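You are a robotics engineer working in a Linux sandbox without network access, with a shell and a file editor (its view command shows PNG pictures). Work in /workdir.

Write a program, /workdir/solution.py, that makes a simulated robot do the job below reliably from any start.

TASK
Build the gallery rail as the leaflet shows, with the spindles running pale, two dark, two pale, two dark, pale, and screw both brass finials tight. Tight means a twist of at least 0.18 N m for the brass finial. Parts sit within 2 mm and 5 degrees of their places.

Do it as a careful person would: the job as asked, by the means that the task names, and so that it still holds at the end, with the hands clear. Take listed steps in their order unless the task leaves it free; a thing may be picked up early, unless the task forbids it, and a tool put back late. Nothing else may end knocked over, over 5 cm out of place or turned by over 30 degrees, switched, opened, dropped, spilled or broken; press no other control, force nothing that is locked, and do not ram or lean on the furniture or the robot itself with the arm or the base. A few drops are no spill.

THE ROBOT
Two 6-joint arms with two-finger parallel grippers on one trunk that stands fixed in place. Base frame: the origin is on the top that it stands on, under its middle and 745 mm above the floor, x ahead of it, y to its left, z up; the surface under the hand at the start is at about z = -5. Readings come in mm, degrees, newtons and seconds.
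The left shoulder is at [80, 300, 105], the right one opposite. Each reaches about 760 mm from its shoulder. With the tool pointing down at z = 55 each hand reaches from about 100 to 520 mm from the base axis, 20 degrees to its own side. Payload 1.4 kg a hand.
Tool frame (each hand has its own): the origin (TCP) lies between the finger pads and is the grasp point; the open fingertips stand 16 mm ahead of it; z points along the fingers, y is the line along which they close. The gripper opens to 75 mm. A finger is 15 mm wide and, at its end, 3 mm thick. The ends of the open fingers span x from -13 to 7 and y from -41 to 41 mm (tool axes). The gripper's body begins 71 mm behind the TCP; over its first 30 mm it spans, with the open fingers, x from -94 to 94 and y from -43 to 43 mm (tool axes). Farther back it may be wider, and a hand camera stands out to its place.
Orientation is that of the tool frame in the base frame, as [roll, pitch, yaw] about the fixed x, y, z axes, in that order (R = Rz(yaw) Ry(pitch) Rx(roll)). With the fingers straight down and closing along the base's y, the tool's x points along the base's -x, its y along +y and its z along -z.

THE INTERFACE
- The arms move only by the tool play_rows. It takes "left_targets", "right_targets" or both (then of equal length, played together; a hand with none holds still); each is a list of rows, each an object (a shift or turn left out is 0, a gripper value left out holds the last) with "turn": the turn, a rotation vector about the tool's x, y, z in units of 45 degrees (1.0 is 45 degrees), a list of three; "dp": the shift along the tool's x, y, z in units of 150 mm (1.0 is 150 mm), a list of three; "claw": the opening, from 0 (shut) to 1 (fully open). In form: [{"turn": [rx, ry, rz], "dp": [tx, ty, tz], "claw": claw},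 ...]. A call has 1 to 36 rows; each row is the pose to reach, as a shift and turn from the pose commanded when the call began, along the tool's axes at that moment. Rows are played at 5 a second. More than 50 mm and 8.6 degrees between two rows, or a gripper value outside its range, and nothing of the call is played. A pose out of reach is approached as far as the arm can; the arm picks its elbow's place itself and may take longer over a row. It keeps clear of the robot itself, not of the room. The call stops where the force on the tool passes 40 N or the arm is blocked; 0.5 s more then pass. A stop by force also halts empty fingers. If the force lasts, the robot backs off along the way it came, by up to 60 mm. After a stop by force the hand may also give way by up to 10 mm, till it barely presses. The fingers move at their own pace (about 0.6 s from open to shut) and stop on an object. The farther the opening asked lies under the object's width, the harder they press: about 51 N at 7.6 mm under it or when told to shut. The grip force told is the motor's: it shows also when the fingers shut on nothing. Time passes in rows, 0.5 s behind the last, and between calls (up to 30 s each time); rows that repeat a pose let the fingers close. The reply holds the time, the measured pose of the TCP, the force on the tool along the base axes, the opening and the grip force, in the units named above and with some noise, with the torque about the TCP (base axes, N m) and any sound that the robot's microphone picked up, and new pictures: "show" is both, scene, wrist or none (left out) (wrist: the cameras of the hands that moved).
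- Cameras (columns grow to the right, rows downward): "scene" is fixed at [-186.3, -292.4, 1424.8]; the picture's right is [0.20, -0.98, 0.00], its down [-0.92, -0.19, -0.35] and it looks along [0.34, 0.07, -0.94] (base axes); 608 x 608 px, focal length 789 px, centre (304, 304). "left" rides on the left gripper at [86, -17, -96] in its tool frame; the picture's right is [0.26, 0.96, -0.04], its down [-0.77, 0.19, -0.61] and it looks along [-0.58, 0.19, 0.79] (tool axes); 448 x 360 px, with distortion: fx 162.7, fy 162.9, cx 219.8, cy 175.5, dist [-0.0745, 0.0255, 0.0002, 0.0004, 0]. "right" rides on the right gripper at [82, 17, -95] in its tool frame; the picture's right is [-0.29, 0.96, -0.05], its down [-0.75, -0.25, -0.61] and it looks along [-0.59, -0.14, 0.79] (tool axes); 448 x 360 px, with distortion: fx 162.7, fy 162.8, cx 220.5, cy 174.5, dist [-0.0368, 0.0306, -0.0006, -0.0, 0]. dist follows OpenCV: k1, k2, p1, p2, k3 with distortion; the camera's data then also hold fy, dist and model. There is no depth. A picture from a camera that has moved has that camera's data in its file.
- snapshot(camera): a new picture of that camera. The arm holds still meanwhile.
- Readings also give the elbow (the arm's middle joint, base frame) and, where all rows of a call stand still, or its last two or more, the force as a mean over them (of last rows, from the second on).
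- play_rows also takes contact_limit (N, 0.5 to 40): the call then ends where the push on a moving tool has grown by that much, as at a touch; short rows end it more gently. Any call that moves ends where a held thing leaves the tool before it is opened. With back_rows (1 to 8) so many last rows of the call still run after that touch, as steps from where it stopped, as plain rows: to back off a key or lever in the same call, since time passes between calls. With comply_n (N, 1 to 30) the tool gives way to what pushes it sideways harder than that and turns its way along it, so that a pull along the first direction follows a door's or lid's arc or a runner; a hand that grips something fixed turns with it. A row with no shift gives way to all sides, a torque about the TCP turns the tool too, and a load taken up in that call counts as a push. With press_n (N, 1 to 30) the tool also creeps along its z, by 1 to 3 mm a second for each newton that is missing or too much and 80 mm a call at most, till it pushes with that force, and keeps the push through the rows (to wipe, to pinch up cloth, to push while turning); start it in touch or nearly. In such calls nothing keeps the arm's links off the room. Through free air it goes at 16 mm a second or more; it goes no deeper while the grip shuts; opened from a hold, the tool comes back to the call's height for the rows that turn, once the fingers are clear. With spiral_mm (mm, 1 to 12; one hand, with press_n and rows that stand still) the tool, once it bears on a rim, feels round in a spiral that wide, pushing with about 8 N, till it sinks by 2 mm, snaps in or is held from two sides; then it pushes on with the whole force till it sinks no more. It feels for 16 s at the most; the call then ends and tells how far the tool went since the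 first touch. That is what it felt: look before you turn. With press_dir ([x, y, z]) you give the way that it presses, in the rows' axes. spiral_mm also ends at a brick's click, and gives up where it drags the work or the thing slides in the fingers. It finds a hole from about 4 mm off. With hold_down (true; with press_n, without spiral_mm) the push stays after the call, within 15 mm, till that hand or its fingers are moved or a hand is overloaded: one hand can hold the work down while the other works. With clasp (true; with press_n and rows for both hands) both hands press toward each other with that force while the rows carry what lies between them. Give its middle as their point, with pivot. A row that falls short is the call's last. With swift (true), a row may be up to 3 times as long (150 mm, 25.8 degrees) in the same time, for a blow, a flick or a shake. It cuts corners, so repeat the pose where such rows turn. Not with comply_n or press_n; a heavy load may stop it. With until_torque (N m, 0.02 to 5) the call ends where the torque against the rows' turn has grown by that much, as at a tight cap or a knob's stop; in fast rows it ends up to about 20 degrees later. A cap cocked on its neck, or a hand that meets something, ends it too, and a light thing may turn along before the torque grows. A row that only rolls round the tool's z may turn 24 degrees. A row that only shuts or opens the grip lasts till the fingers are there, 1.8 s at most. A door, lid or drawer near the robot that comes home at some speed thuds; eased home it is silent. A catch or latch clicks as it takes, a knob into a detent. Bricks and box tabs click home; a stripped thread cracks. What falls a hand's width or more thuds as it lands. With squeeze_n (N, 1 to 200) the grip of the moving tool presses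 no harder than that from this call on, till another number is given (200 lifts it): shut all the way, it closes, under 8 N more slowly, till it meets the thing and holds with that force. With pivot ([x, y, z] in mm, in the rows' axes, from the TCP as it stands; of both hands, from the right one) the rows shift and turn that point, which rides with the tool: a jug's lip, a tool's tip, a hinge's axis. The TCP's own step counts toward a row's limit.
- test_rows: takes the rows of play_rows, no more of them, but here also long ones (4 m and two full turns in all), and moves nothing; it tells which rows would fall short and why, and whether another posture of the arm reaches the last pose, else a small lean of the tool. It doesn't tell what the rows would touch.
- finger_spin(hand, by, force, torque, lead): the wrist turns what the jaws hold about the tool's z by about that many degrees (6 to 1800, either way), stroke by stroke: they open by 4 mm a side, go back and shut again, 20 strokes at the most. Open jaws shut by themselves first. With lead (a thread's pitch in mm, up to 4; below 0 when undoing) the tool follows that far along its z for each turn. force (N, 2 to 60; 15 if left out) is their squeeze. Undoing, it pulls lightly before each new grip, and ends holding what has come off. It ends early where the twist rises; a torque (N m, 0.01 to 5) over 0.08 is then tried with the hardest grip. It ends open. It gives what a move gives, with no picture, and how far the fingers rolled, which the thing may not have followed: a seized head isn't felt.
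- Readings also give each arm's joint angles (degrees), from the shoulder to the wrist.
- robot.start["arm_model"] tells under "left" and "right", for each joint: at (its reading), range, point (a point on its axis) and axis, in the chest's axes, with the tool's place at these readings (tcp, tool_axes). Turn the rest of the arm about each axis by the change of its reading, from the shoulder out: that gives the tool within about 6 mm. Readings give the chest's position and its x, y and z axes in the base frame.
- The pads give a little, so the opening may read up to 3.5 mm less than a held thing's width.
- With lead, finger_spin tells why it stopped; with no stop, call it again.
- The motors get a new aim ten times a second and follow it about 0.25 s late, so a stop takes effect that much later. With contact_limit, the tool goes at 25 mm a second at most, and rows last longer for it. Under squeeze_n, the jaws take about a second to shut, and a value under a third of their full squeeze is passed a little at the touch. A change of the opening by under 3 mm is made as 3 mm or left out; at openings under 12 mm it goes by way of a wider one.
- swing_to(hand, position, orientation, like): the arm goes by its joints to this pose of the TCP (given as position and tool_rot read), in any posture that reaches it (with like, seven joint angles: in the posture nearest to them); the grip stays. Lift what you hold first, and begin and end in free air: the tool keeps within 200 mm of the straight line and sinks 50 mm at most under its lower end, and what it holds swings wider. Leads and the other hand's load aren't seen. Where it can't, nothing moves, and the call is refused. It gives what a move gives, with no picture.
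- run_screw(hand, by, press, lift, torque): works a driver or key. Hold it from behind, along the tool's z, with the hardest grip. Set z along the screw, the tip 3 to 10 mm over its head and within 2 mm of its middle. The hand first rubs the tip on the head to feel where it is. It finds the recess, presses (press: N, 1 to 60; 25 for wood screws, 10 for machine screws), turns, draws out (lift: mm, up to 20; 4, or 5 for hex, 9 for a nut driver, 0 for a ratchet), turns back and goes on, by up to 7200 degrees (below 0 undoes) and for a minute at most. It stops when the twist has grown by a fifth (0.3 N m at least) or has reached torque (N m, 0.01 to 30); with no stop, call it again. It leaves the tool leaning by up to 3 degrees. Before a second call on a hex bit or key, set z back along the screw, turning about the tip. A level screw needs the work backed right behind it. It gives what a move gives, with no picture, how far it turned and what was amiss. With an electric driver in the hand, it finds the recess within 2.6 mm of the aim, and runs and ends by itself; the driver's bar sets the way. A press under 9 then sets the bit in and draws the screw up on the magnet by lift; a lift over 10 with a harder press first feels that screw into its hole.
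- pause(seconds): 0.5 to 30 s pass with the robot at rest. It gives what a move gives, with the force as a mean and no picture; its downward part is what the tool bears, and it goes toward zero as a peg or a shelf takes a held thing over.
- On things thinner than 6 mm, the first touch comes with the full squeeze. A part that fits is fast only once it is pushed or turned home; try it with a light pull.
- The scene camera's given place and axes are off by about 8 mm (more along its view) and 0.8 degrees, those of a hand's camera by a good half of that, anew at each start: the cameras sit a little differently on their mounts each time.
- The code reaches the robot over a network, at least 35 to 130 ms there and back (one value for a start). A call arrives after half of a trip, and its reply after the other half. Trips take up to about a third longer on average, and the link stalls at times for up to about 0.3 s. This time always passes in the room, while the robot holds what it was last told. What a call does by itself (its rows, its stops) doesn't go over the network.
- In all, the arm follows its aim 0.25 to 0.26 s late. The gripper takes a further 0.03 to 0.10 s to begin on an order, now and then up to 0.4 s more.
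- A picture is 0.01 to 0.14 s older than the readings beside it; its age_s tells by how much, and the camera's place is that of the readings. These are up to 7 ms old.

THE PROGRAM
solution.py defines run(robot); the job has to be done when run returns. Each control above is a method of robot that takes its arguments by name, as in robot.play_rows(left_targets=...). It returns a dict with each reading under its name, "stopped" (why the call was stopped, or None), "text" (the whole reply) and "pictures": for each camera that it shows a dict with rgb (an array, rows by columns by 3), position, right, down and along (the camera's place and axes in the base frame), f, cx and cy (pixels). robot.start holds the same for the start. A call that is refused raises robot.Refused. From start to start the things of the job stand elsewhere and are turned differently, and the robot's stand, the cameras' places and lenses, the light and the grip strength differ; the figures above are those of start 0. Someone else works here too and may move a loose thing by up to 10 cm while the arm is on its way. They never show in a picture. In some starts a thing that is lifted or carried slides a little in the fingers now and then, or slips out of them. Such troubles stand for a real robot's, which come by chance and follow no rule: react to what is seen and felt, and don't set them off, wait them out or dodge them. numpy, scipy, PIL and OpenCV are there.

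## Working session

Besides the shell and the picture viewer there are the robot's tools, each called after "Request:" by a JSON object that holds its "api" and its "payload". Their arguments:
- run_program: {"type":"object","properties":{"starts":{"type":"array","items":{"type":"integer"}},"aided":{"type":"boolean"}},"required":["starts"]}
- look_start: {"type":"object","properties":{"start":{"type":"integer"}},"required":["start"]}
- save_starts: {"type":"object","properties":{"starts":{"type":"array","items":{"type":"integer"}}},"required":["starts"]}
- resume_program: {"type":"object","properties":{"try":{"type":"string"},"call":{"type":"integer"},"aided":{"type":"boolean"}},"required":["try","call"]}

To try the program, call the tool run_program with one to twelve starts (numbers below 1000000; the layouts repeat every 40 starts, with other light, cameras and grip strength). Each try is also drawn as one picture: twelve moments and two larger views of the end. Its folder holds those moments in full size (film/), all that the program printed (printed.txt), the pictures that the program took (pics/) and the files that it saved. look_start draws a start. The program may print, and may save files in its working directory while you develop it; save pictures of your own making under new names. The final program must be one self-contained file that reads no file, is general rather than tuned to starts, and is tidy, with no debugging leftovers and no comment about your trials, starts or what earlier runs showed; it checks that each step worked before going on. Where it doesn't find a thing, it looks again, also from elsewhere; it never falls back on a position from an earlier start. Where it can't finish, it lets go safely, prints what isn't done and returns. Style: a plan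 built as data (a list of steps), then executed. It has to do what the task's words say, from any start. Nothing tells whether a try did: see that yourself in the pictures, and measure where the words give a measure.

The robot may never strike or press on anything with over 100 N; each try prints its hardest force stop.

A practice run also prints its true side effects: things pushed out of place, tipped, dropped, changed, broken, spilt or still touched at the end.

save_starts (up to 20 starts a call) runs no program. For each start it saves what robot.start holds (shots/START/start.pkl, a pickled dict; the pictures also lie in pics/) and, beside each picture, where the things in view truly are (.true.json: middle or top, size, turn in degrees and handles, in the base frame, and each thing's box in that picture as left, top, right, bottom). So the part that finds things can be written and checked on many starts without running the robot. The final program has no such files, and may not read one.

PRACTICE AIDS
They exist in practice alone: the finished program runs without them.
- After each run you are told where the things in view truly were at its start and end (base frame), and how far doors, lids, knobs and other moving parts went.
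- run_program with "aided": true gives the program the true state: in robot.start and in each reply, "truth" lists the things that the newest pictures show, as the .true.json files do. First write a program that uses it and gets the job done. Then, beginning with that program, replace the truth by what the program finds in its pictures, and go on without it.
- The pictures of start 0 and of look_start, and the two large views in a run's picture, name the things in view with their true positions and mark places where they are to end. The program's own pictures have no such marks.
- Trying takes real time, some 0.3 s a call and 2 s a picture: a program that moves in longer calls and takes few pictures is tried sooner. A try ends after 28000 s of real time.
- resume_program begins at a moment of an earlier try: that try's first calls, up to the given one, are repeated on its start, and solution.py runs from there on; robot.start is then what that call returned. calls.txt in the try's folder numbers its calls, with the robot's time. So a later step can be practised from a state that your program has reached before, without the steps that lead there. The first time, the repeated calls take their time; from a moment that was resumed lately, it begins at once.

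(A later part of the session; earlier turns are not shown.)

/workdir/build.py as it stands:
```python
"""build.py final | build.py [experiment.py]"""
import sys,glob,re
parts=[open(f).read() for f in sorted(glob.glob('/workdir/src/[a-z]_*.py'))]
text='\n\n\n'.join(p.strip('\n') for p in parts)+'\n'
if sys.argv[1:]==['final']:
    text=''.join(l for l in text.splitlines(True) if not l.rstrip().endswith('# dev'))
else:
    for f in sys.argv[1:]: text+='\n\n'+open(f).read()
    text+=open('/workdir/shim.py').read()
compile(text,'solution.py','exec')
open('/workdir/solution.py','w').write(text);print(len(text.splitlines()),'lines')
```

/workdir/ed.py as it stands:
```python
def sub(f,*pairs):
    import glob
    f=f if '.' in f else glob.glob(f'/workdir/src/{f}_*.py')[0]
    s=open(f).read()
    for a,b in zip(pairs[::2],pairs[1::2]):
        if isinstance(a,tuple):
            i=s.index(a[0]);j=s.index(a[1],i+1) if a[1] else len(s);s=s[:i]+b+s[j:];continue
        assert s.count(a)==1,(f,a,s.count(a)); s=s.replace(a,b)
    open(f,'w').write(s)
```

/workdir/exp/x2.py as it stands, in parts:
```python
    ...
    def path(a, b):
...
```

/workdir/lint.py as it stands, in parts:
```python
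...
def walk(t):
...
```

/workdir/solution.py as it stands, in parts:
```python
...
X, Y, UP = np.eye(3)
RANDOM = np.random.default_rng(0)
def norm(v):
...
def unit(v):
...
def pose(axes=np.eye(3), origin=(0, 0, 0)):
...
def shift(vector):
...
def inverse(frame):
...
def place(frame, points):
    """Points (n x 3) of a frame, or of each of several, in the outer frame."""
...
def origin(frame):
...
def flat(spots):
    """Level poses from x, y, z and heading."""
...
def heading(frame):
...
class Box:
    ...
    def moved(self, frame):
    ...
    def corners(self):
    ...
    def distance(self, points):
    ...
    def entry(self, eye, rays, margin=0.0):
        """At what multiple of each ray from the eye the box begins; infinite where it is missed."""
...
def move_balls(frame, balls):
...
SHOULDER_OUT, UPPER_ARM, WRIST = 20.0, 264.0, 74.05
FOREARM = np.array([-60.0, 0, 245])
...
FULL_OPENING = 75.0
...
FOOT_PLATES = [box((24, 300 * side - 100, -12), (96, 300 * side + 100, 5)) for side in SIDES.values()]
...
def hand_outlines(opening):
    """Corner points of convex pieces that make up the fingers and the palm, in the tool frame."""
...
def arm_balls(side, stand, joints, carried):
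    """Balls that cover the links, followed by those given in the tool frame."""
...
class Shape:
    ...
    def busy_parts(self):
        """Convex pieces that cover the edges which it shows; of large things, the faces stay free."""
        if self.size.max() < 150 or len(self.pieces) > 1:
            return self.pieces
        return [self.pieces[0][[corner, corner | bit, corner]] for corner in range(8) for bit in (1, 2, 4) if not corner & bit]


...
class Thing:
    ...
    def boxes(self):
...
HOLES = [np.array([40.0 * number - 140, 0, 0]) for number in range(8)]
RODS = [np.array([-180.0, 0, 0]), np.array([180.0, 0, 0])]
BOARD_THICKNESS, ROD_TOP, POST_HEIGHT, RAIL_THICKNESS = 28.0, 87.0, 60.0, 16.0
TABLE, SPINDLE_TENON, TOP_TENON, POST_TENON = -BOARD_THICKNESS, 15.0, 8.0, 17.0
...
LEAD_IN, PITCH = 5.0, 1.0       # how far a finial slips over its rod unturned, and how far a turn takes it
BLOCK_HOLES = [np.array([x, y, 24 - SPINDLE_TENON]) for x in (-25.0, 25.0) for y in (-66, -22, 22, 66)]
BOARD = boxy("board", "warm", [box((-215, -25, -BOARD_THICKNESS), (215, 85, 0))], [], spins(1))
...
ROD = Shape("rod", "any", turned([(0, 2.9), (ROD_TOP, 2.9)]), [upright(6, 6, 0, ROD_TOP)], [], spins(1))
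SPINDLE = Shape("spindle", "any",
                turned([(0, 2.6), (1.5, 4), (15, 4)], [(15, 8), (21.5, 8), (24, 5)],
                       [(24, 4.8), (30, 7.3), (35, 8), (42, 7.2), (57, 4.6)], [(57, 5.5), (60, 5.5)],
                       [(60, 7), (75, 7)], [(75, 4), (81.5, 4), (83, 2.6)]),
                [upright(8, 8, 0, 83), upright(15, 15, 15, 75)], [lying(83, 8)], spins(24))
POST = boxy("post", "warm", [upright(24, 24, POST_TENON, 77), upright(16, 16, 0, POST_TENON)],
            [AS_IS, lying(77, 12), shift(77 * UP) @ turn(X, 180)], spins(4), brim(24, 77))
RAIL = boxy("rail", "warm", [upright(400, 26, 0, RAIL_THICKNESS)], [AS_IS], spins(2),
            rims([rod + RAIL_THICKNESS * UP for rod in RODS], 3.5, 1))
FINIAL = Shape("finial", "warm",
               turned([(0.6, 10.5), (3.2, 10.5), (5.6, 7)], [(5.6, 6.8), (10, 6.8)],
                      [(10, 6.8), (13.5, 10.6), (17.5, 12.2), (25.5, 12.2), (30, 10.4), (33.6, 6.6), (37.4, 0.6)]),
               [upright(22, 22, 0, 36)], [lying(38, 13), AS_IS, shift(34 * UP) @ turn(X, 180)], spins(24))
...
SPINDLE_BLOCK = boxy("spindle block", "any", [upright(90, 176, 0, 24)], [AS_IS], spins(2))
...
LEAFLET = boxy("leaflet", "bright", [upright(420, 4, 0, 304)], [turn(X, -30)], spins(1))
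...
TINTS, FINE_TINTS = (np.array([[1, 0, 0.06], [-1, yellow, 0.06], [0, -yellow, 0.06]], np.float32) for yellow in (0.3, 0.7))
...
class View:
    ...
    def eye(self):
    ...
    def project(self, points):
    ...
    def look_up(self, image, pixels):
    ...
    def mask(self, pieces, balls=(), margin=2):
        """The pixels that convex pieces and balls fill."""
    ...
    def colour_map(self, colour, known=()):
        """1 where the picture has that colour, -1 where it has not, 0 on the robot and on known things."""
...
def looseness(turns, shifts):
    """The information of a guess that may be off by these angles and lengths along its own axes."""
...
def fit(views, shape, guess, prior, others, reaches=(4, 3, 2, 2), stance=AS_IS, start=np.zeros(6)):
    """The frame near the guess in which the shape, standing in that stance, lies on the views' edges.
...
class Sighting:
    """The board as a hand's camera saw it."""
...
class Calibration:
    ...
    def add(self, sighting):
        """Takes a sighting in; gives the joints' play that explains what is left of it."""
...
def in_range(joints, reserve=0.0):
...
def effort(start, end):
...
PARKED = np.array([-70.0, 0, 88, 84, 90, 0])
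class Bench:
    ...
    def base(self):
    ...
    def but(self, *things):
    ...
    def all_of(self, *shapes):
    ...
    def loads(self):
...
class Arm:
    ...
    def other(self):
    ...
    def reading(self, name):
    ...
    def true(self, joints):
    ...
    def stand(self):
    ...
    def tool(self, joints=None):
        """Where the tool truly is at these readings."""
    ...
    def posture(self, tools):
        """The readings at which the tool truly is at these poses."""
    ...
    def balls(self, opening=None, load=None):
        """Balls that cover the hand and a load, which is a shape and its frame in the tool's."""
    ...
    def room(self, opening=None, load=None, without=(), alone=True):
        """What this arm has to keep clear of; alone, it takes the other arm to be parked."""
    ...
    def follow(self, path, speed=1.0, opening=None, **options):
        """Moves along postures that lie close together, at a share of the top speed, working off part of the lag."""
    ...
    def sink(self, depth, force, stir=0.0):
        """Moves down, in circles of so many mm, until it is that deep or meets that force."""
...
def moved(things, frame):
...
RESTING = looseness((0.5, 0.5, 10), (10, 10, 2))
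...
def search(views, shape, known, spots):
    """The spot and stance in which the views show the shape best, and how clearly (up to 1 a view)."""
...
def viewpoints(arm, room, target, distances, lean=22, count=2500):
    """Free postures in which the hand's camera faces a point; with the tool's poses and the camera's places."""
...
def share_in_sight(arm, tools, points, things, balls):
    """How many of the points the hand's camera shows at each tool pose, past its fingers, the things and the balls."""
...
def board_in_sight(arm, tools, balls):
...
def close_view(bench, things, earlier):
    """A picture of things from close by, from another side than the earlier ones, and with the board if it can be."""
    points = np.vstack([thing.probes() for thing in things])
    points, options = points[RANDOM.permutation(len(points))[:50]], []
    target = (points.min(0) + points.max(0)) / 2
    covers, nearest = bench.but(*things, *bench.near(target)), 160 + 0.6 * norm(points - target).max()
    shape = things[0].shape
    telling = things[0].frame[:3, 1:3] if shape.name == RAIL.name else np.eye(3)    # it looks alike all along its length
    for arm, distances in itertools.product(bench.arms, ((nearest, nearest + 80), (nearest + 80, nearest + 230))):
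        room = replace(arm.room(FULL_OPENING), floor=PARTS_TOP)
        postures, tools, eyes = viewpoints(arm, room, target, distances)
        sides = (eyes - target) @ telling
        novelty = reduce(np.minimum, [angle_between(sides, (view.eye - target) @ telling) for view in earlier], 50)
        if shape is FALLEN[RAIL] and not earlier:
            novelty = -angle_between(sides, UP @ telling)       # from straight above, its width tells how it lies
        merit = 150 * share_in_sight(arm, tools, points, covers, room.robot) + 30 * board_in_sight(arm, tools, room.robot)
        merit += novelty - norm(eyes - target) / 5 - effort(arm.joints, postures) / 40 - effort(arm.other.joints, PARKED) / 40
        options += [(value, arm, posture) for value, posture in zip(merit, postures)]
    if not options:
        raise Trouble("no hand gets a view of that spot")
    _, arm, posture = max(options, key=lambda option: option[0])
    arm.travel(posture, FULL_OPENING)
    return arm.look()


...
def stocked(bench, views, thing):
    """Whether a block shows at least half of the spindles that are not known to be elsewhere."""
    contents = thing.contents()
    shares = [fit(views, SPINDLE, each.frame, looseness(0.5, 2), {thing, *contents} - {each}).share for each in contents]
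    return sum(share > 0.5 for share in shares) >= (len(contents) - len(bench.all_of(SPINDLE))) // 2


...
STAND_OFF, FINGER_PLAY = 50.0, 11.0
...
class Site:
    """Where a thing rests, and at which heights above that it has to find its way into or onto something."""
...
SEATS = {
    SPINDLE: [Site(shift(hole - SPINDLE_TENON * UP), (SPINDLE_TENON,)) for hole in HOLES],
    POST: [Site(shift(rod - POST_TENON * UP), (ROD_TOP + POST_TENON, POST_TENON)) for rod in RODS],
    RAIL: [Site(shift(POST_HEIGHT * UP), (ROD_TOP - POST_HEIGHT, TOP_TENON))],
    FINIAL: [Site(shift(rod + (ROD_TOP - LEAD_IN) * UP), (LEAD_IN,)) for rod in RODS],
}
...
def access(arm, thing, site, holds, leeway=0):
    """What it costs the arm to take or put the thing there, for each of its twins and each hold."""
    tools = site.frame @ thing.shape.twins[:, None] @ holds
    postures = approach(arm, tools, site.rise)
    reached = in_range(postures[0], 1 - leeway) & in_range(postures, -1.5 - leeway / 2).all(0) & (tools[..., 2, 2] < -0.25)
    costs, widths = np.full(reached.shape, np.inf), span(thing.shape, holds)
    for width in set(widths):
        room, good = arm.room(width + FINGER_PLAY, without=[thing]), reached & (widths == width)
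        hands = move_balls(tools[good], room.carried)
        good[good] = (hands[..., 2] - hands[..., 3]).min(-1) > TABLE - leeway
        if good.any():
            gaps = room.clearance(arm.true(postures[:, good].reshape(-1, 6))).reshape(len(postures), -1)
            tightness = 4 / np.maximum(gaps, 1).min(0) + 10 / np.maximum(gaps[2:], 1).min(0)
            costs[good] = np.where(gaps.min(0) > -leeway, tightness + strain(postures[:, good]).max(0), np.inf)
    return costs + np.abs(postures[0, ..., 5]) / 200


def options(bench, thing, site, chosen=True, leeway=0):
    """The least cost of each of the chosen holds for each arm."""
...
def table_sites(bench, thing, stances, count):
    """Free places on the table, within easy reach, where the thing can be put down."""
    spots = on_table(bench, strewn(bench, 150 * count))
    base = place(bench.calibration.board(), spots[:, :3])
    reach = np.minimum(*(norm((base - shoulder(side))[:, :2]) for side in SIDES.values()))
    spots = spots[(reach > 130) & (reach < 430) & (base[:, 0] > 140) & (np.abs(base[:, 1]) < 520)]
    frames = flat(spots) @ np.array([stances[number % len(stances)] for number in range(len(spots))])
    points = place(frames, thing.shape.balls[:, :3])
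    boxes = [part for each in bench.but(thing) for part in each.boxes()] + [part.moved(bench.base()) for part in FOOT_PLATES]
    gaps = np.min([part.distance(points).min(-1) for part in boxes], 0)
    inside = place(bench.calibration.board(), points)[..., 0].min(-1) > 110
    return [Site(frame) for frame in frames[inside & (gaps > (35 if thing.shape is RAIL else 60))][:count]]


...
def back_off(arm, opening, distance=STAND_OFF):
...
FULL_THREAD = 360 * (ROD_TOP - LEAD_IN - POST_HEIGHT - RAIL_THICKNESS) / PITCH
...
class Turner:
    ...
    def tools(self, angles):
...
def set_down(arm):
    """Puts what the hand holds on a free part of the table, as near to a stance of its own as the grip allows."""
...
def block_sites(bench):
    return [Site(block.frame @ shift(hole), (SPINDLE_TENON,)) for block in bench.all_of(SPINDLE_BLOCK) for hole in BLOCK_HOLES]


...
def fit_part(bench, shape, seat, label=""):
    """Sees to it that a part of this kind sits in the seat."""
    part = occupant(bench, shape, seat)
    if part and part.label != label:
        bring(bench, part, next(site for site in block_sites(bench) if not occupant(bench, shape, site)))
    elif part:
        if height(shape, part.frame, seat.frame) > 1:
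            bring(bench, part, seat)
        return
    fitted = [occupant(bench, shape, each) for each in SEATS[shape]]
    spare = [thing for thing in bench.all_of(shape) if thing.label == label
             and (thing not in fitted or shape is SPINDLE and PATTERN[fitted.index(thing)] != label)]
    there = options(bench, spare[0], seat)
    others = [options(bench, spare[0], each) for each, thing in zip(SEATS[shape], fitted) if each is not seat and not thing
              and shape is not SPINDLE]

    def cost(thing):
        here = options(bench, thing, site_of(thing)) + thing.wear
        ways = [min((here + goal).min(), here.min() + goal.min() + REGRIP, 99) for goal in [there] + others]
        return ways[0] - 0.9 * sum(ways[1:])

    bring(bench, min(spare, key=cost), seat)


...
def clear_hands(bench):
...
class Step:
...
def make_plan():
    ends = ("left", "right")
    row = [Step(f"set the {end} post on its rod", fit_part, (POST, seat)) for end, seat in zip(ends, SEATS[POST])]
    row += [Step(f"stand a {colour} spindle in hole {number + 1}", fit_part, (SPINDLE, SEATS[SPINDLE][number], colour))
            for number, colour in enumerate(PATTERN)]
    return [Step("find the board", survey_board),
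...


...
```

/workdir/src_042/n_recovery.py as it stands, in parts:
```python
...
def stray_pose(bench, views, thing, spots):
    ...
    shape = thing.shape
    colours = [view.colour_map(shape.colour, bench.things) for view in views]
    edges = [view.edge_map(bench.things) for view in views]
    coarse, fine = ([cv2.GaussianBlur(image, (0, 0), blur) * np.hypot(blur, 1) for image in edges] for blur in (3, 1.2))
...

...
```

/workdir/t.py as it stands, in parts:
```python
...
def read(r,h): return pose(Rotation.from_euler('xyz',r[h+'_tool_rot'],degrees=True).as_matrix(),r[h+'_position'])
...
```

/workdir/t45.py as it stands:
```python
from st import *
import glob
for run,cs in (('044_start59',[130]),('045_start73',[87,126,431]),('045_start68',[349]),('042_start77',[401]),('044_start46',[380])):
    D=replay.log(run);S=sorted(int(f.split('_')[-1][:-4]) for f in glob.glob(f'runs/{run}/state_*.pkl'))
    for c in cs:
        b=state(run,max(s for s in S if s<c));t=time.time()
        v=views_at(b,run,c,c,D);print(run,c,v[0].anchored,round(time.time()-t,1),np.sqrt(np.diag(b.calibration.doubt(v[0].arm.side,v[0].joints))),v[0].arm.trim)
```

```bash
cd /workdir && cp -r src src_048 && cat > /tmp/w.py <<'E'
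import glob
R={
('c',57):'''    forearm = FOREARM[0] * np.cos(fore) + FOREARM[2] * np.sin(fore)
    return SHOULDER_OUT + UPPER_ARM * np.sin(upper) + forearm + WRIST * np.sin(hand)''',
('d',14):'''    points = starts[chosen] + ways[chosen] * (numbers[:, None] * 0.618 % 1)
    return points, unit(ways[chosen]), one[chosen], other[chosen]''',
('d',53):'''        return [self.pieces[0][[corner, corner | bit, corner]]
                for corner in range(8) for bit in (1, 2, 4) if not corner & bit]''',
('e',5):'''TINTS, FINE_TINTS = (np.float32([[1, 0, 0.06], [-1, yellow, 0.06], [0, -yellow, 0.06]]) for yellow in (0.3, 0.7))''',
('e',274):'''    before_board = np.isfinite(BOARD.bounds.entry(view.eye, place(frame, points) - view.eye))
    in_sight = len(points) - 0.6 * (~clear & before_board).sum() * (shape.name == RAIL.name)''',
('e',275):'''    return offsets[clear], slopes[clear], np.column_stack([normals, np.ones(len(points))])[clear], in_sight''',
('f',7):'''ERROR_SPREAD = np.concatenate([(1.2, 0.7, 0.9, 2, 2, 3), (0.02, 0.05, 0.1, 0.25),
                               (0.5, 0.5, 0.5, 4, 4, 4), (0.3, 1, 0.1, 2, 2.5, 1.5)])''',
('g',54):'''        hand, own = hand[:, :, None], own[:, None]
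        itself = (norm(hand[..., :3] - own[..., :3]) - hand[..., 3] - own[..., 3]).min((1, 2))''',
('g',95):'''        one, other = (corners[at] + RANDOM.random() * (corners[at + 1] - corners[at]) for at in (first, last))''',
('h',60):'''            hand = arm.balls()[:0 if arm is own else None]
            balls.append(arm_balls(arm.side, arm.stand(), arm.true(arm.joints), hand))''',
('h',74):'''        fingers = self.field.mask(hand_outlines(FULL_OPENING), margin=10)
        self.field.blind = ndimage.maximum_filter(self.field.blind, 41) | fingers''',
('h',84):'''        axes = Rotation.from_euler("xyz", self.reading("tool_rot"), degrees=True).as_matrix()
        return pose(axes, self.reading("position"))''',
('h',207):'''            path += np.linspace(self.joints - path[0], goal - path[-1], len(path))
            stopped = self.follow(path, opening=opening)''',
('h',250):'''            sighting = Sighting(self.side, view.joints, inverse(view.frame) @ found.frame, found.information)
            self.trim = calibration.add(sighting)''',
('h',263):'''        on_holes = view.look_up(holes, view.project(place(frames, HOLES))).mean(-1)
        return covered(frames) + on_holes - norm(steps) ** 2 / 200''',
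('i',121):'''    passes = norm(centres)[:, None] ** 2 + nearest * (nearest - 2 * along) > (balls[:, 3] + 4) ** 2
    return (shown & passes.all(-1)).mean(-1)''',
('i',132):'''        choices = [viewpoints(arm, room, 0.7 * point + 20 * Y, (210, 340), count=1500) for point in (*RODS, 0 * X)]''',
('i',179):'''    telling = things[0].frame[:3, 1:3] if shape.name == RAIL.name else np.eye(3)    # it looks alike all along''',
('i',187):'''        merit = 150 * share_in_sight(arm, tools, points, covers, room.robot)
        merit += 30 * board_in_sight(arm, tools, room.robot) + novelty - norm(eyes - target) / 5''',
('i',188):'''        merit -= (effort(arm.joints, postures) + effort(arm.other.joints, PARKED)) / 40''',
('i',199):'''    large = [other for other in others if other.shape in (BOARD, RAIL, SPINDLE_BLOCK) and not other.doubtful]''',
('i',200):'''    return any(part.distance(thing.probes()).min() < -4 for other in large for part in other.boxes())''',
('i',211):'''            swings = {POST: (0, 30, 60)}.get(shape, (0,)) if standing else range(0, 360, 30 if shape is FINIAL else 180)''',
('i',213):'''                guess = flat(spot + (0, 0, 0, swing))
                fits = [fit([view], shape, guess, RESTING, covers, (6, 4, 3, 2, 2), stance) for view in views]''',
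('i',216):'''                outline = np.mean([each.share * min(each.matched / 12, 1) for each in fits])
                merit = outline + clarity / len(views) / 2 - apart / 100''',
('i',226):'''    shares = [fit(views, SPINDLE, each.frame, looseness(0.5, 2), {thing, *contents} - {each}).share
              for each in contents]''',
('i',251):'''    """A thing of one of these shapes, not yet known: picks likely spots, near the board first, and looks closely."""''',
('i',260):'''        candidates = [search(views, shape, bench.things, spots)[0] + (shape,) for shape in shapes]''',
('i',261):'''        clarity, spot, stance, shape = max(candidates, key=lambda each: each[0])''',
('j',108):'''    on_the_way = [tools @ shift(-distance * UP) for distance in (STAND_OFF / 2, STAND_OFF)]
    return arm.posture(np.array([tools, *on_the_way, shift(rise * UP) @ tools]))''',
('j',115):'''    reached = in_range(postures[0], 1 - leeway) & in_range(postures, -1.5 - leeway / 2).all(0)
    reached &= tools[..., 2, 2] < -0.25''',
('j',172):'''    boxes = [part for each in bench.but(thing) for part in each.boxes()]
    boxes += [part.moved(bench.base()) for part in FOOT_PLATES]''',
('k',49):'''            covers = bench.but(thing, *bench.all_of(ROD, BOARD)) + bench.loads() + [Thing(BOARD, shift(-2 * UP))]''',
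('k',50):'''            found = fit([view], thing.shape, frame, prior, covers, stance=inverse(spot) @ thing.frame)''',
('k',110):'''        below = np.linspace(tip, tip - (mouth + 2) * 0.7 * UP, 10)
        probes = np.vstack([probes[np.argsort(norm(probes - tip))[:30]], below])''',
('l',103):'''    """Turns a finial a little on its rod and pulls at it lightly: it only stays down if the thread has caught."""''',
('m',21):'''        middle = self.angles.mean()
        return (heading(self.arm.tool() @ inverse(self.grip)) - middle + 180) % 360 - 180 + middle''',
('m',63):'''            depth = LEAD_IN + PITCH * min(finial.turned, FULL_THREAD) / 360
            finial.frame = shift([*origin(finial.frame)[:2], ROD_TOP - depth])''',
('n',17):'''    colours = [view.colour_map(shape.colour, bench.things) for view in views]
    colours = [np.minimum(image, 2 * image) for image in colours]''',
('n',30):'''            rays, cores = place(poses, [shape.middle])[:, 0] - views[-1].eye, place(poses, shape.inside[:16])''',
('n',31):'''            screened = sum(leaflet.boxes()[0].entry(views[-1].eye, rays) < 0.98 for leaflet in bench.all_of(LEAFLET))''',
('n',33):'''                            + colour_weight * view.look_up(colour, view.project(cores)).mean(-1)''',
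('n',37):'''        noise = RANDOM.normal(size=(len(spots), 6)) * spread * (1, 1, 1, 1, 2.5, 1.5)
        samples = np.pad(spots, ((0, 0), (0, 2))) + noise''',
('n',97):'''    giving, choices = giver.posture(frames @ inverse(giver.grip)), []
    hand = move_balls(inverse(giver.grip), giver.balls())''',
('n',155):'''    return [Site(block.frame @ shift(hole), (SPINDLE_TENON,))
            for block in bench.all_of(SPINDLE_BLOCK) for hole in BLOCK_HOLES]''',
('o',33):'''    others = [options(bench, spare[0], each) for each, thing in zip(SEATS[shape], fitted)''',
('o',34):'''              if each is not seat and not thing and shape is not SPINDLE]''',
('o',81):'''            *(Step(f"put the {end} finial on its rod", fit_part, (FINIAL, seat)) for end, seat in rod_tops),''',
('o',82):'''            *(Step(f"screw the {end} finial tight", tighten, (seat,)) for end, seat in rod_tops),''',
}
for f in glob.glob('/workdir/src/[a-z]_*.py'):
    k=f.split('/')[-1][0];L=open(f).read().split('\n')
    for (m,n),t in R.items():
        if m==k:
            if len(L[n-1])<=120: print('short',m,n,L[n-1].strip())
            L[n-1]=t
    T='\n'.join(L)
    if k=='o': T=T.replace('''    ends = ("left", "right")
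''','''    ends = ("left", "right")
    rod_tops = list(zip(ends, SEATS[FINIAL]))
''')
    open(f,'w').write(T)
E
python /tmp/w.py; python build.py final; awk 'length>120' solution.py; python lint.py; python build.py; python t41.py | tail -2; python t45.py | grep start | cut -c1-40 | head -3
```

```text
short o 34 and shape is not SPINDLE]
short o 82 *(Step(f"screw the {end} finial tight", tighten, (seat,)) for end, seat in zip(ends, SEATS[FINIAL])),
short k 49 covers = bench.but(thing, *bench.all_of(ROD, BOARD)) + bench.loads()
short n 31 for leaflet in bench.all_of(LEAFLET))
short i 199 return any(part.distance(thing.probes()).min() < -4
short i 261 key=lambda each: each[0])
2594 lines
unused {'run', 'leaning_cost'}
unused methods set()
2707 lines
ok 146 0.008073568344116211
ok 146 3.436680555343628
044_start59 130 1.0 0.5 [0.17 0.13 0.18 
045_start73 87 0.994535519125683 0.0 [0.
045_start73 126 0.8947368421052632 0.0 [
```

```bash
cd /workdir && cat > /tmp/e.py <<'E'
from ed import sub
sub('o','''ATTEMPTS = 7
''','''ATTEMPTS = 7
SETBACKS = (Trouble, ValueError)        # the latter comes of a fit or a choice that has nothing to go by
''','''        except Trouble as trouble:''','''        except SETBACKS as trouble:''',
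('''    for arm in bench.arms:
        with suppress(Trouble):''','''def execute'''),'''    for arm in bench.arms:
        with suppress(*SETBACKS):
            if arm.held:
                set_down(arm)
        with suppress(*SETBACKS):
            if arm.held:
                arm.sink(origin(arm.tool())[2] - TABLE, 9)
                back_off(arm, arm.opening + FINGER_PLAY)
    with suppress(*SETBACKS):
        clear_hands(bench)


''')
E
PYTHONPATH=/workdir python /tmp/e.py && python build.py final && tail -62 solution.py
```

```text
2595 lines

@dataclass
class Step:
    text: str
    action: Callable
    arguments: tuple = ()


def make_plan():
    ends = ("left", "right")
    rod_tops = list(zip(ends, SEATS[FINIAL]))
    row = [Step(f"set the {end} post on its rod", fit_part, (POST, seat)) for end, seat in zip(ends, SEATS[POST])]
    row += [Step(f"stand a {colour} spindle in hole {number + 1}", fit_part, (SPINDLE, SEATS[SPINDLE][number], colour))
            for number, colour in enumerate(PATTERN)]
    return [Step("find the board", survey_board),
            Step("find the parts", survey_parts),
            Step("tell the pale spindles from the dark ones", tell_colours),
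            Step("lay the finials within reach", lay_finials_ready),
            *row,
            Step("check the row", check_row, (row,)),
            Step("lay the top rail on", fit_part, (RAIL, SEATS[RAIL][0])),
            *(Step(f"put the {end} finial on its rod", fit_part, (FINIAL, seat)) for end, seat in rod_tops),
            *(Step(f"screw the {end} finial tight", tighten, (seat,)) for end, seat in rod_tops),
            Step("take the hands clear", clear_hands)]


def succeeds(bench, step):
    for _ in range(ATTEMPTS):
        try:
            recover(bench)
            step.action(bench, *step.arguments)
            return True
        except SETBACKS as trouble:
            print(f"Trying to {step.text}: {trouble}.")
    return False


def give_up(bench):
    """Lets go of everything as gently as it can."""
    for arm in bench.arms:
        with suppress(*SETBACKS):
            if arm.held:
                set_down(arm)
        with suppress(*SETBACKS):
            if arm.held:
                arm.sink(origin(arm.tool())[2] - TABLE, 9)
                back_off(arm, arm.opening + FINGER_PLAY)
    with suppress(*SETBACKS):
        clear_hands(bench)


def execute(bench, plan):
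    for number, step in enumerate(plan):
        if not succeeds(bench, step):
            give_up(bench)
            print("Not done: " + "; ".join(step.text for step in plan[number:]) + ".")
            return
    print("The gallery rail is built and both finials are tight.")


def run(robot):
    execute(Bench(robot), make_plan())
```

Request:
{"api": "run_program", "payload": {"starts": [120,121,122,123,128,131]}}

```text
start 120: the program ran to its end; ended at 1114 s after 602 calls; force stops 0; side effects: none; picture: runs/049_start120/film.png
truly, at the start (base frame, mm): ash spindle middle [325.0, 89.0, 46.0], turned 29.0 degrees; walnut spindle middle [282.0, 140.0, 46.0], turned -35.0 degrees; walnut spindle middle [193.0, 91.0, 46.0], turned 50.0 degrees; ash spindle middle [326.0, 139.0, 46.0], turned -65.0 degrees; ash spindle middle [281.0, 90.0, 46.0], turned 143.0 degrees; walnut spindle middle [237.0, 90.0, 46.0], turned 32.0 degrees; walnut spindle middle [238.0, 140.0, 46.0], turned 115.0 degrees; ash spindle middle [194.0, 141.0, 46.0], turned 158.0 degrees; gallery post middle [167.0, -406.0, 34.0], turned -26.0 degrees; gallery post middle [476.0, -470.0, 34.0], turned -87.0 degrees; top rail middle [436.0, -233.0, 3.0], turned 109.0 degrees; brass finial middle [286.0, -633.0, 8.0], turned 48.0 degrees; brass finial middle [498.0, -520.0, 8.0], turned -61.0 degrees; spindle block middle [259.0, 115.0, 7.0], turned -91.0 degrees; post block middle [334.0, -536.0, 7.0], turned -47.0 degrees; gallery rail leaflet middle [557.0, -67.0, 128.0], turned -80.0 degrees
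truly, at the end (base frame, mm): ash spindle middle [244.0, -185.0, 50.0], turned -7.0 degrees; walnut spindle middle [234.0, -106.0, 50.0], turned -75.0 degrees; walnut spindle middle [239.0, -145.0, 50.0], turned 78.0 degrees; ash spindle middle [230.0, -66.0, 50.0], turned -116.0 degrees; ash spindle middle [248.0, -225.0, 50.0], turned 31.0 degrees; walnut spindle middle [253.0, -265.0, 50.0], turned -96.0 degrees; walnut spindle middle [258.0, -304.0, 50.0], turned -10.0 degrees; gallery post middle [267.0, -383.0, 45.0], turned 97.0 degrees; gallery post middle [225.0, -26.0, 45.0], turned 7.0 degrees; top rail middle [247.0, -205.0, 91.0], turned -83.0 degrees; brass finial middle [267.0, -384.0, 116.0], turned -9.0 degrees; brass finial middle [225.0, -26.0, 116.0], turned -38.0 degrees; post block middle [334.0, -536.0, 7.0], turned -47.0 degrees
Trying to put the left finial on its rod: the finial does not show where it was.
The gallery rail is built and both finials are tight.

start 121: the program ran to its end; ended at 1003 s after 676 calls; force stops 0; side effects: none; picture: runs/049_start121/film.png
truly, at the start (base frame, mm): ash spindle middle [365.0, 125.0, 48.0], turned -171.0 degrees; walnut spindle middle [334.0, 156.0, 48.0], turned 120.0 degrees; walnut spindle middle [428.0, 63.0, 48.0], turned 102.0 degrees; ash spindle middle [463.0, 99.0, 48.0], turned 56.0 degrees; ash spindle middle [432.0, 130.0, 48.0], turned 139.0 degrees; walnut spindle middle [397.0, 94.0, 48.0], turned 59.0 degrees; walnut spindle middle [401.0, 161.0, 48.0], turned 75.0 degrees; ash spindle middle [370.0, 192.0, 48.0], turned 78.0 degrees; gallery post middle [414.0, -493.0, 36.0], turned 42.0 degrees; gallery post middle [129.0, -190.0, 36.0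], turned -157.0 degrees; top rail middle [339.0, -232.0, 6.0], turned -107.0 degrees; brass finial middle [166.0, -475.0, 11.0], turned 1.0 degrees; gallery rail leaflet middle [521.0, -192.0, 131.0], turned -104.0 degrees; spindle block middle [399.0, 128.0, 10.0], turned -135.0 degrees; post block middle [290.0, -543.0, 10.0], turned -104.0 degrees
truly, at the end (base frame, mm): ash spindle middle [201.0, -296.0, 52.0], turned 56.0 degrees; walnut spindle middle [251.0, -61.0, 52.0], turned 62.0 degrees; walnut spindle middle [210.0, -257.0, 52.0], turned 65.0 degrees; ash spindle middle [259.0, -22.0, 52.0], turned -24.0 degrees; ash spindle middle [226.0, -178.0, 52.0], turned 66.0 degrees; walnut spindle middle [218.0, -217.0, 52.0], turned 62.0 degrees; walnut spindle middle [242.0, -100.0, 52.0], turned 23.0 degrees; ash spindle middle [234.0, -139.0, 52.0], turned 19.0 degrees; gallery post middle [267.0, 18.0, 47.0], turned 168.0 degrees; gallery post middle [193.0, -335.0, 47.0], turned -102.0 degrees; top rail middle [230.0, -159.0, 94.0], turned -102.0 degrees; brass finial middle [267.0, 18.0, 125.0], turned -134.0 degrees; brass finial middle [217.0, -389.0, 11.0], turned 68.0 degrees; post block middle [290.0, -543.0, 10.0], turned -104.0 degrees
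Trying to lay the finials within reach: the hand met something on its way to the finial.
Trying to set the left post on its rod: the hand met something on its way to the post.
Trying to put the right finial on its rod: the fingers did not close squarely on the finial.
Trying to put the right finial on its rod: no arm can bring the finial to its place.
Trying to put the right finial on its rod: the hand met something on its way to the finial.
Trying to put the right finial on its rod: the hand met something on its way to the finial.
Trying to put the right finial on its rod: no arm can bring the finial to its place.
Trying to put the right finial on its rod: no arm can bring the finial to its place.
Trying to put the right finial on its rod: no arm can bring the finial to its place.
Not done: put the right finial on its rod; screw the left finial tight; screw the right finial tight; take the hands clear.

start 122: the program ran to its end; ended at 950 s after 630 calls; force stops 0; side effects: none; picture: runs/049_start122/film.png
truly, at the start (base frame, mm): ash spindle middle [148.0, -4.0, 42.0], turned 6.0 degrees; walnut spindle middle [211.0, -25.0, 42.0], turned -51.0 degrees; walnut spindle middle [249.0, -3.0, 42.0], turned -93.0 degrees; ash spindle middle [135.0, -70.0, 42.0], turned -101.0 degrees; ash spindle middle [186.0, 18.0, 42.0], turned -17.0 degrees; walnut spindle middle [110.0, -27.0, 42.0], turned -21.0 degrees; walnut spindle middle [173.0, -47.0, 42.0], turned 15.0 degrees; ash spindle middle [224.0, 40.0, 42.0], turned -121.0 degrees; gallery post middle [361.0, -380.0, 30.0], turned -122.0 degrees; gallery post middle [413.0, -548.0, 30.0], turned 166.0 degrees; top rail middle [458.0, -97.0, 0.0], turned -42.0 degrees; brass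 finial middle [696.0, -602.0, 5.0], turned 174.0 degrees; brass finial middle [494.0, -411.0, 5.0], turned -43.0 degrees; post block middle [676.0, -402.0, 4.0], turned -107.0 degrees; gallery rail leaflet middle [580.0, -19.0, 124.0], turned -46.0 degrees; spindle block middle [179.0, -15.0, 4.0], turned -60.0 degrees
truly, at the end (base frame, mm): ash spindle middle [416.0, -261.0, 46.0], turned -99.0 degrees; walnut spindle middle [361.0, -202.0, 46.0], turned -102.0 degrees; walnut spindle middle [334.0, -173.0, 46.0], turned -171.0 degrees; ash spindle middle [497.0, -349.0, 46.0], turned 161.0 degrees; ash spindle middle [388.0, -232.0, 46.0], turned -110.0 degrees; walnut spindle middle [443.0, -290.0, 46.0], turned -144.0 degrees; walnut spindle middle [470.0, -319.0, 46.0], turned -59.0 degrees; ash spindle middle [306.0, -144.0, 46.0], turned 131.0 degrees; gallery post middle [279.0, -114.0, 41.0], turned -47.0 degrees; gallery post middle [525.0, -378.0, 41.0], turned 133.0 degrees; top rail middle [402.0, -246.0, 88.0], turned -47.0 degrees; brass finial middle [704.0, -643.0, 4.0], turned -84.0 degrees; brass finial middle [279.0, -115.0, 119.0], turned 155.0 degrees
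Trying to lay the finials within reach: the right hand cannot get there with the finial.
Trying to lay the finials within reach: the finial does not show where it was.
Trying to lay the finials within reach: the hand met something on its way to the finial.
Trying to lay the finials within reach: the hand met something on its way to the finial.
Trying to lay the finials within reach: the hand met something on its way to the finial.
Trying to put the right finial on its rod: the right hand cannot get there with the finial.
Trying to put the right finial on its rod: the hand met something on its way to the finial.
Trying to put the right finial on its rod: the right hand cannot get there with the finial.
Trying to put the right finial on its rod: the right hand cannot get there with the finial.
Trying to put the right finial on its rod: no arm can bring the finial to its place.
Trying to put the right finial on its rod: the hand met something on its way to the finial.
Trying to put the right finial on its rod: no arm can bring the finial to its place.
Not done: put the right finial on its rod; screw the left finial tight; screw the right finial tight; take the hands clear.

start 123: the program ran to its end; ended at 1274 s after 766 calls; force stops 0; side effects: none; picture: runs/049_start123/film.png
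truly, at the start (base frame, mm): ash spindle middle [277.0, 22.0, 49.0], turned 2.0 degrees; walnut spindle middle [245.0, -8.0, 49.0], turned 44.0 degrees; walnut spindle middle [179.0, 0.0, 49.0], turned 133.0 degrees; ash spindle middle [213.0, -37.0, 49.0], turned -65.0 degrees; ash spindle middle [180.0, -67.0, 49.0], turned -25.0 degrees; walnut spindle middle [244.0, 59.0, 49.0], turned -134.0 degrees; walnut spindle middle [211.0, 29.0, 49.0], turned 25.0 degrees; ash spindle middle [146.0, -30.0, 49.0], turned 137.0 degrees; gallery post middle [583.0, -653.0, 37.0], turned -81.0 degrees; gallery post middle [469.0, -619.0, 37.0], turned 15.0 degrees; top rail middle [546.0, -179.0, 7.0], turned -55.0 degrees; brass finial middle [330.0, -303.0, 12.0], turned -89.0 degrees; brass finial middle [334.0, -536.0, 12.0], turned 144.0 degrees; gallery rail leaflet middle [687.0, -112.0, 131.0], turned -52.0 degrees; spindle block middle [212.0, -4.0, 11.0], turned -47.0 degrees
truly, at the end (base frame, mm): ash spindle middle [311.0, -146.0, 53.0], turned -111.0 degrees; walnut spindle middle [336.0, -177.0, 53.0], turned 7.0 degrees; walnut spindle middle [458.0, -335.0, 53.0], turned 33.0 degrees; ash spindle middle [384.0, -240.0, 53.0], turned -128.0 degrees; ash spindle middle [409.0, -272.0, 53.0], turned -115.0 degrees; walnut spindle middle [360.0, -209.0, 53.0], turned 129.0 degrees; walnut spindle middle [434.0, -303.0, 53.0], turned -66.0 degrees; ash spindle middle [483.0, -367.0, 53.0], turned 11.0 degrees; gallery post middle [508.0, -398.0, 48.0], turned -52.0 degrees; gallery post middle [286.0, -114.0, 48.0], turned 128.0 degrees; top rail middle [397.0, -256.0, 95.0], turned -52.0 degrees; brass finial middle [508.0, -398.0, 120.0], turned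 -105.0 degrees; brass finial middle [286.0, -114.0, 120.0], turned -170.0 degrees
The gallery rail is built and both finials are tight.

start 128: the program ran to its end; ended at 1259 s after 736 calls; force stops 0; side effects: none; picture: runs/049_start128/film.png
truly, at the start (base frame, mm): ash spindle middle [421.0, 545.0, 41.0], turned -157.0 degrees; walnut spindle middle [326.0, 508.0, 41.0], turned -81.0 degrees; walnut spindle middle [283.0, 514.0, 41.0], turned -90.0 degrees; ash spindle middle [370.0, 502.0, 41.0], turned 133.0 degrees; ash spindle middle [333.0, 557.0, 41.0], turned -5.0 degrees; walnut spindle middle [290.0, 564.0, 41.0], turned 32.0 degrees; walnut spindle middle [377.0, 551.0, 41.0], turned 128.0 degrees; ash spindle middle [413.0, 495.0, 41.0], turned 3.0 degrees; gallery post middle [262.0, 118.0, 29.0], turned -65.0 degrees; gallery post middle [124.0, -2.0, 29.0], turned -33.0 degrees; top rail middle [494.0, 156.0, -2.0], turned -102.0 degrees; brass finial middle [454.0, -81.0, 3.0], turned 157.0 degrees; brass finial middle [505.0, -118.0, 3.0], turned -98.0 degrees; post block middle [350.0, -160.0, 20.0], turned -151.0 degrees; spindle block middle [352.0, 529.0, 2.0], turned -98.0 degrees
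truly, at the end (base frame, mm): ash spindle middle [392.0, 318.0, 45.0], turned 155.0 degrees; walnut spindle middle [377.0, 239.0, 45.0], turned -154.0 degrees; walnut spindle middle [355.0, 121.0, 45.0], turned 142.0 degrees; ash spindle middle [362.0, 160.0, 45.0], turned 31.0 degrees; ash spindle middle [340.0, 42.0, 45.0], turned -150.0 degrees; walnut spindle middle [347.0, 82.0, 45.0], turned -56.0 degrees; ash spindle middle [370.0, 200.0, 45.0], turned -67.0 degrees; gallery post middle [399.0, 357.0, 40.0], turned -10.0 degrees; gallery post middle [332.0, 3.0, 40.0], turned -10.0 degrees; top rail middle [366.0, 180.0, 86.0], turned -101.0 degrees; brass finial middle [332.0, 3.0, 111.0], turned -162.0 degrees; brass finial middle [399.0, 357.0, 111.0], turned 147.0 degrees; spindle block middle [351.0, 529.0, 2.0], turned -98.0 degrees
The gallery rail is built and both finials are tight.

start 131: the program ran to its end; ended at 1107 s after 606 calls; force stops 0; side effects: none; picture: runs/049_start131/film.png
truly, at the start (base frame, mm): ash spindle middle [367.0, 311.0, 49.0], turned 96.0 degrees; walnut spindle middle [330.0, 335.0, 49.0], turned -148.0 degrees; walnut spindle middle [284.0, 425.0, 49.0], turned 42.0 degrees; ash spindle middle [320.0, 401.0, 49.0], turned 101.0 degrees; ash spindle middle [357.0, 377.0, 49.0], turned 23.0 degrees; walnut spindle middle [293.0, 359.0, 49.0], turned -81.0 degrees; walnut spindle middle [394.0, 353.0, 49.0], turned 100.0 degrees; ash spindle middle [256.0, 383.0, 49.0], turned 174.0 degrees; gallery post middle [296.0, -84.0, 38.0], turned -88.0 degrees; gallery post middle [359.0, -245.0, 38.0], turned -139.0 degrees; top rail middle [444.0, 56.0, 7.0], turned -82.0 degrees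; brass finial middle [593.0, -135.0, 12.0], turned 156.0 degrees; brass finial middle [182.0, -211.0, 12.0], turned 40.0 degrees; spindle block middle [325.0, 368.0, 11.0], turned -123.0 degrees; post block middle [500.0, -310.0, 11.0], turned -117.0 degrees; gallery rail leaflet middle [597.0, 117.0, 132.0], turned -82.0 degrees
truly, at the end (base frame, mm): ash spindle middle [305.0, 138.0, 53.0], turned 21.0 degrees; walnut spindle middle [319.0, 59.0, 53.0], turned 159.0 degrees; walnut spindle middle [341.0, -59.0, 53.0], turned -74.0 degrees; ash spindle middle [333.0, -19.0, 53.0], turned 9.0 degrees; ash spindle middle [326.0, 20.0, 53.0], turned -67.0 degrees; walnut spindle middle [348.0, -98.0, 53.0], turned 155.0 degrees; walnut spindle middle [312.0, 99.0, 53.0], turned 55.0 degrees; ash spindle middle [355.0, -137.0, 53.0], turned 18.0 degrees; gallery post middle [297.0, 177.0, 49.0], turned 10.0 degrees; gallery post middle [362.0, -177.0, 49.0], turned -80.0 degrees; top rail middle [330.0, 1.0, 95.0], turned -80.0 degrees; brass finial middle [362.0, -177.0, 120.0], turned 177.0 degrees; brass finial middle [298.0, 177.0, 120.0], turned -87.0 degrees; spindle block middle [325.0, 368.0, 11.0], turned -123.0 degrees
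The gallery rail is built and both finials are tight.
```

```bash
cd /workdir && cp solution.py final_049.py && python build.py
```

```text
2708 lines
```

Request:
{"api": "run_program", "payload": {"starts": [121,122], "aided": true}}

```text
start 121: the program ran to its end; ended at 1463 s after 890 calls; force stops 0; side effects: none; picture: runs/050_start121/film.png
truly, at the start (base frame, mm): ash spindle middle [365.0, 125.0, 48.0], turned -171.0 degrees; walnut spindle middle [334.0, 156.0, 48.0], turned 120.0 degrees; walnut spindle middle [428.0, 63.0, 48.0], turned 102.0 degrees; ash spindle middle [463.0, 99.0, 48.0], turned 56.0 degrees; ash spindle middle [432.0, 130.0, 48.0], turned 139.0 degrees; walnut spindle middle [397.0, 94.0, 48.0], turned 59.0 degrees; walnut spindle middle [401.0, 161.0, 48.0], turned 75.0 degrees; ash spindle middle [370.0, 192.0, 48.0], turned 78.0 degrees; gallery post middle [414.0, -493.0, 36.0], turned 42.0 degrees; gallery post middle [129.0, -190.0, 36.0], turned -157.0 degrees; top rail middle [339.0, -232.0, 6.0], turned -107.0 degrees; brass finial middle [166.0, -475.0, 11.0], turned 1.0 degrees; gallery rail leaflet middle [521.0, -192.0, 131.0], turned -104.0 degrees; spindle block middle [399.0, 128.0, 10.0], turned -135.0 degrees; post block middle [290.0, -543.0, 10.0], turned -104.0 degrees
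truly, at the end (base frame, mm): ash spindle middle [201.0, -295.0, 52.0], turned 58.0 degrees; walnut spindle middle [251.0, -61.0, 52.0], turned 63.0 degrees; walnut spindle middle [209.0, -256.0, 52.0], turned 65.0 degrees; ash spindle middle [259.0, -22.0, 52.0], turned -12.0 degrees; ash spindle middle [226.0, -178.0, 52.0], turned 65.0 degrees; walnut spindle middle [218.0, -217.0, 52.0], turned -17.0 degrees; walnut spindle middle [242.0, -100.0, 52.0], turned 25.0 degrees; ash spindle middle [234.0, -139.0, 52.0], turned 19.0 degrees; gallery post middle [267.0, 17.0, 47.0], turned 168.0 degrees; gallery post middle [193.0, -335.0, 47.0], turned 170.0 degrees; top rail middle [230.0, -158.0, 94.0], turned -102.0 degrees; brass finial middle [267.0, 18.0, 119.0], turned -102.0 degrees; brass finial middle [193.0, -335.0, 119.0], turned 68.0 degrees; post block middle [290.0, -543.0, 10.0], turned -104.0 degrees
Trying to lay the finials within reach: the hand met something on its way to the finial.
Trying to set the left post on its rod: the hand met something on its way to the post.
Trying to set the right post on its rod: the left arm does not reach that far.
The gallery rail is built and both finials are tight.

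start 122: the program ran to its end; ended at 236 s after 84 calls; force stops 0; side effects: none; picture: runs/050_start122/film.png
truly, at the start (base frame, mm): ash spindle middle [148.0, -4.0, 42.0], turned 6.0 degrees; walnut spindle middle [211.0, -25.0, 42.0], turned -51.0 degrees; walnut spindle middle [249.0, -3.0, 42.0], turned -93.0 degrees; ash spindle middle [135.0, -70.0, 42.0], turned -101.0 degrees; ash spindle middle [186.0, 18.0, 42.0], turned -17.0 degrees; walnut spindle middle [110.0, -27.0, 42.0], turned -21.0 degrees; walnut spindle middle [173.0, -47.0, 42.0], turned 15.0 degrees; ash spindle middle [224.0, 40.0, 42.0], turned -121.0 degrees; gallery post middle [361.0, -380.0, 30.0], turned -122.0 degrees; gallery post middle [413.0, -548.0, 30.0], turned 166.0 degrees; top rail middle [458.0, -97.0, 0.0], turned -42.0 degrees; brass finial middle [696.0, -602.0, 5.0], turned 174.0 degrees; brass finial middle [494.0, -411.0, 5.0], turned -43.0 degrees; post block middle [676.0, -402.0, 4.0], turned -107.0 degrees; gallery rail leaflet middle [580.0, -19.0, 124.0], turned -46.0 degrees; spindle block middle [179.0, -15.0, 4.0], turned -60.0 degrees
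truly, at the end (base frame, mm): ash spindle middle [148.0, -4.0, 42.0], turned 6.0 degrees; walnut spindle middle [211.0, -25.0, 42.0], turned -51.0 degrees; walnut spindle middle [249.0, -3.0, 42.0], turned -93.0 degrees; ash spindle middle [135.0, -70.0, 42.0], turned -101.0 degrees; ash spindle middle [186.0, 18.0, 42.0], turned -17.0 degrees; walnut spindle middle [110.0, -27.0, 42.0], turned -21.0 degrees; walnut spindle middle [173.0, -47.0, 42.0], turned 15.0 degrees; ash spindle middle [224.0, 40.0, 42.0], turned -121.0 degrees; gallery post middle [361.0, -380.0, 30.0], turned -122.0 degrees; gallery post middle [413.0, -548.0, 30.0], turned 166.0 degrees; top rail middle [458.0, -97.0, 0.0], turned -42.0 degrees; brass finial middle [679.0, -652.0, 4.0], turned -63.0 degrees; brass finial middle [494.0, -411.0, 5.0], turned -43.0 degrees
Trying to lay the finials within reach: the finial does not show where it was.
Trying to lay the finials within reach: the right hand cannot get there with the finial.
Trying to lay the finials within reach: the right hand cannot get there with the finial.
Trying to lay the finials within reach: the right hand cannot get there with the finial.
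Trying to lay the finials within reach: the right hand cannot get there with the finial.
Trying to lay the finials within reach: the right hand cannot get there with the finial.
Trying to lay the finials within reach: the right hand cannot get there with the finial.
Not done: lay the finials within reach; set the left post on its rod; set the right post on its rod; stand a pale spindle in hole 1; stand a dark spindle in hole 2; stand a dark spindle in hole 3; stand a pale spindle in hole 4; stand a pale spindle in hole 5; stand a dark spindle in hole 6; stand a dark spindle in hole 7; stand a pale spindle in hole 8; check the row; lay the top rail on; put the left finial on its rod; put the right finial on its rod; screw the left finial tight; screw the right finial tight; take the hands clear.
```

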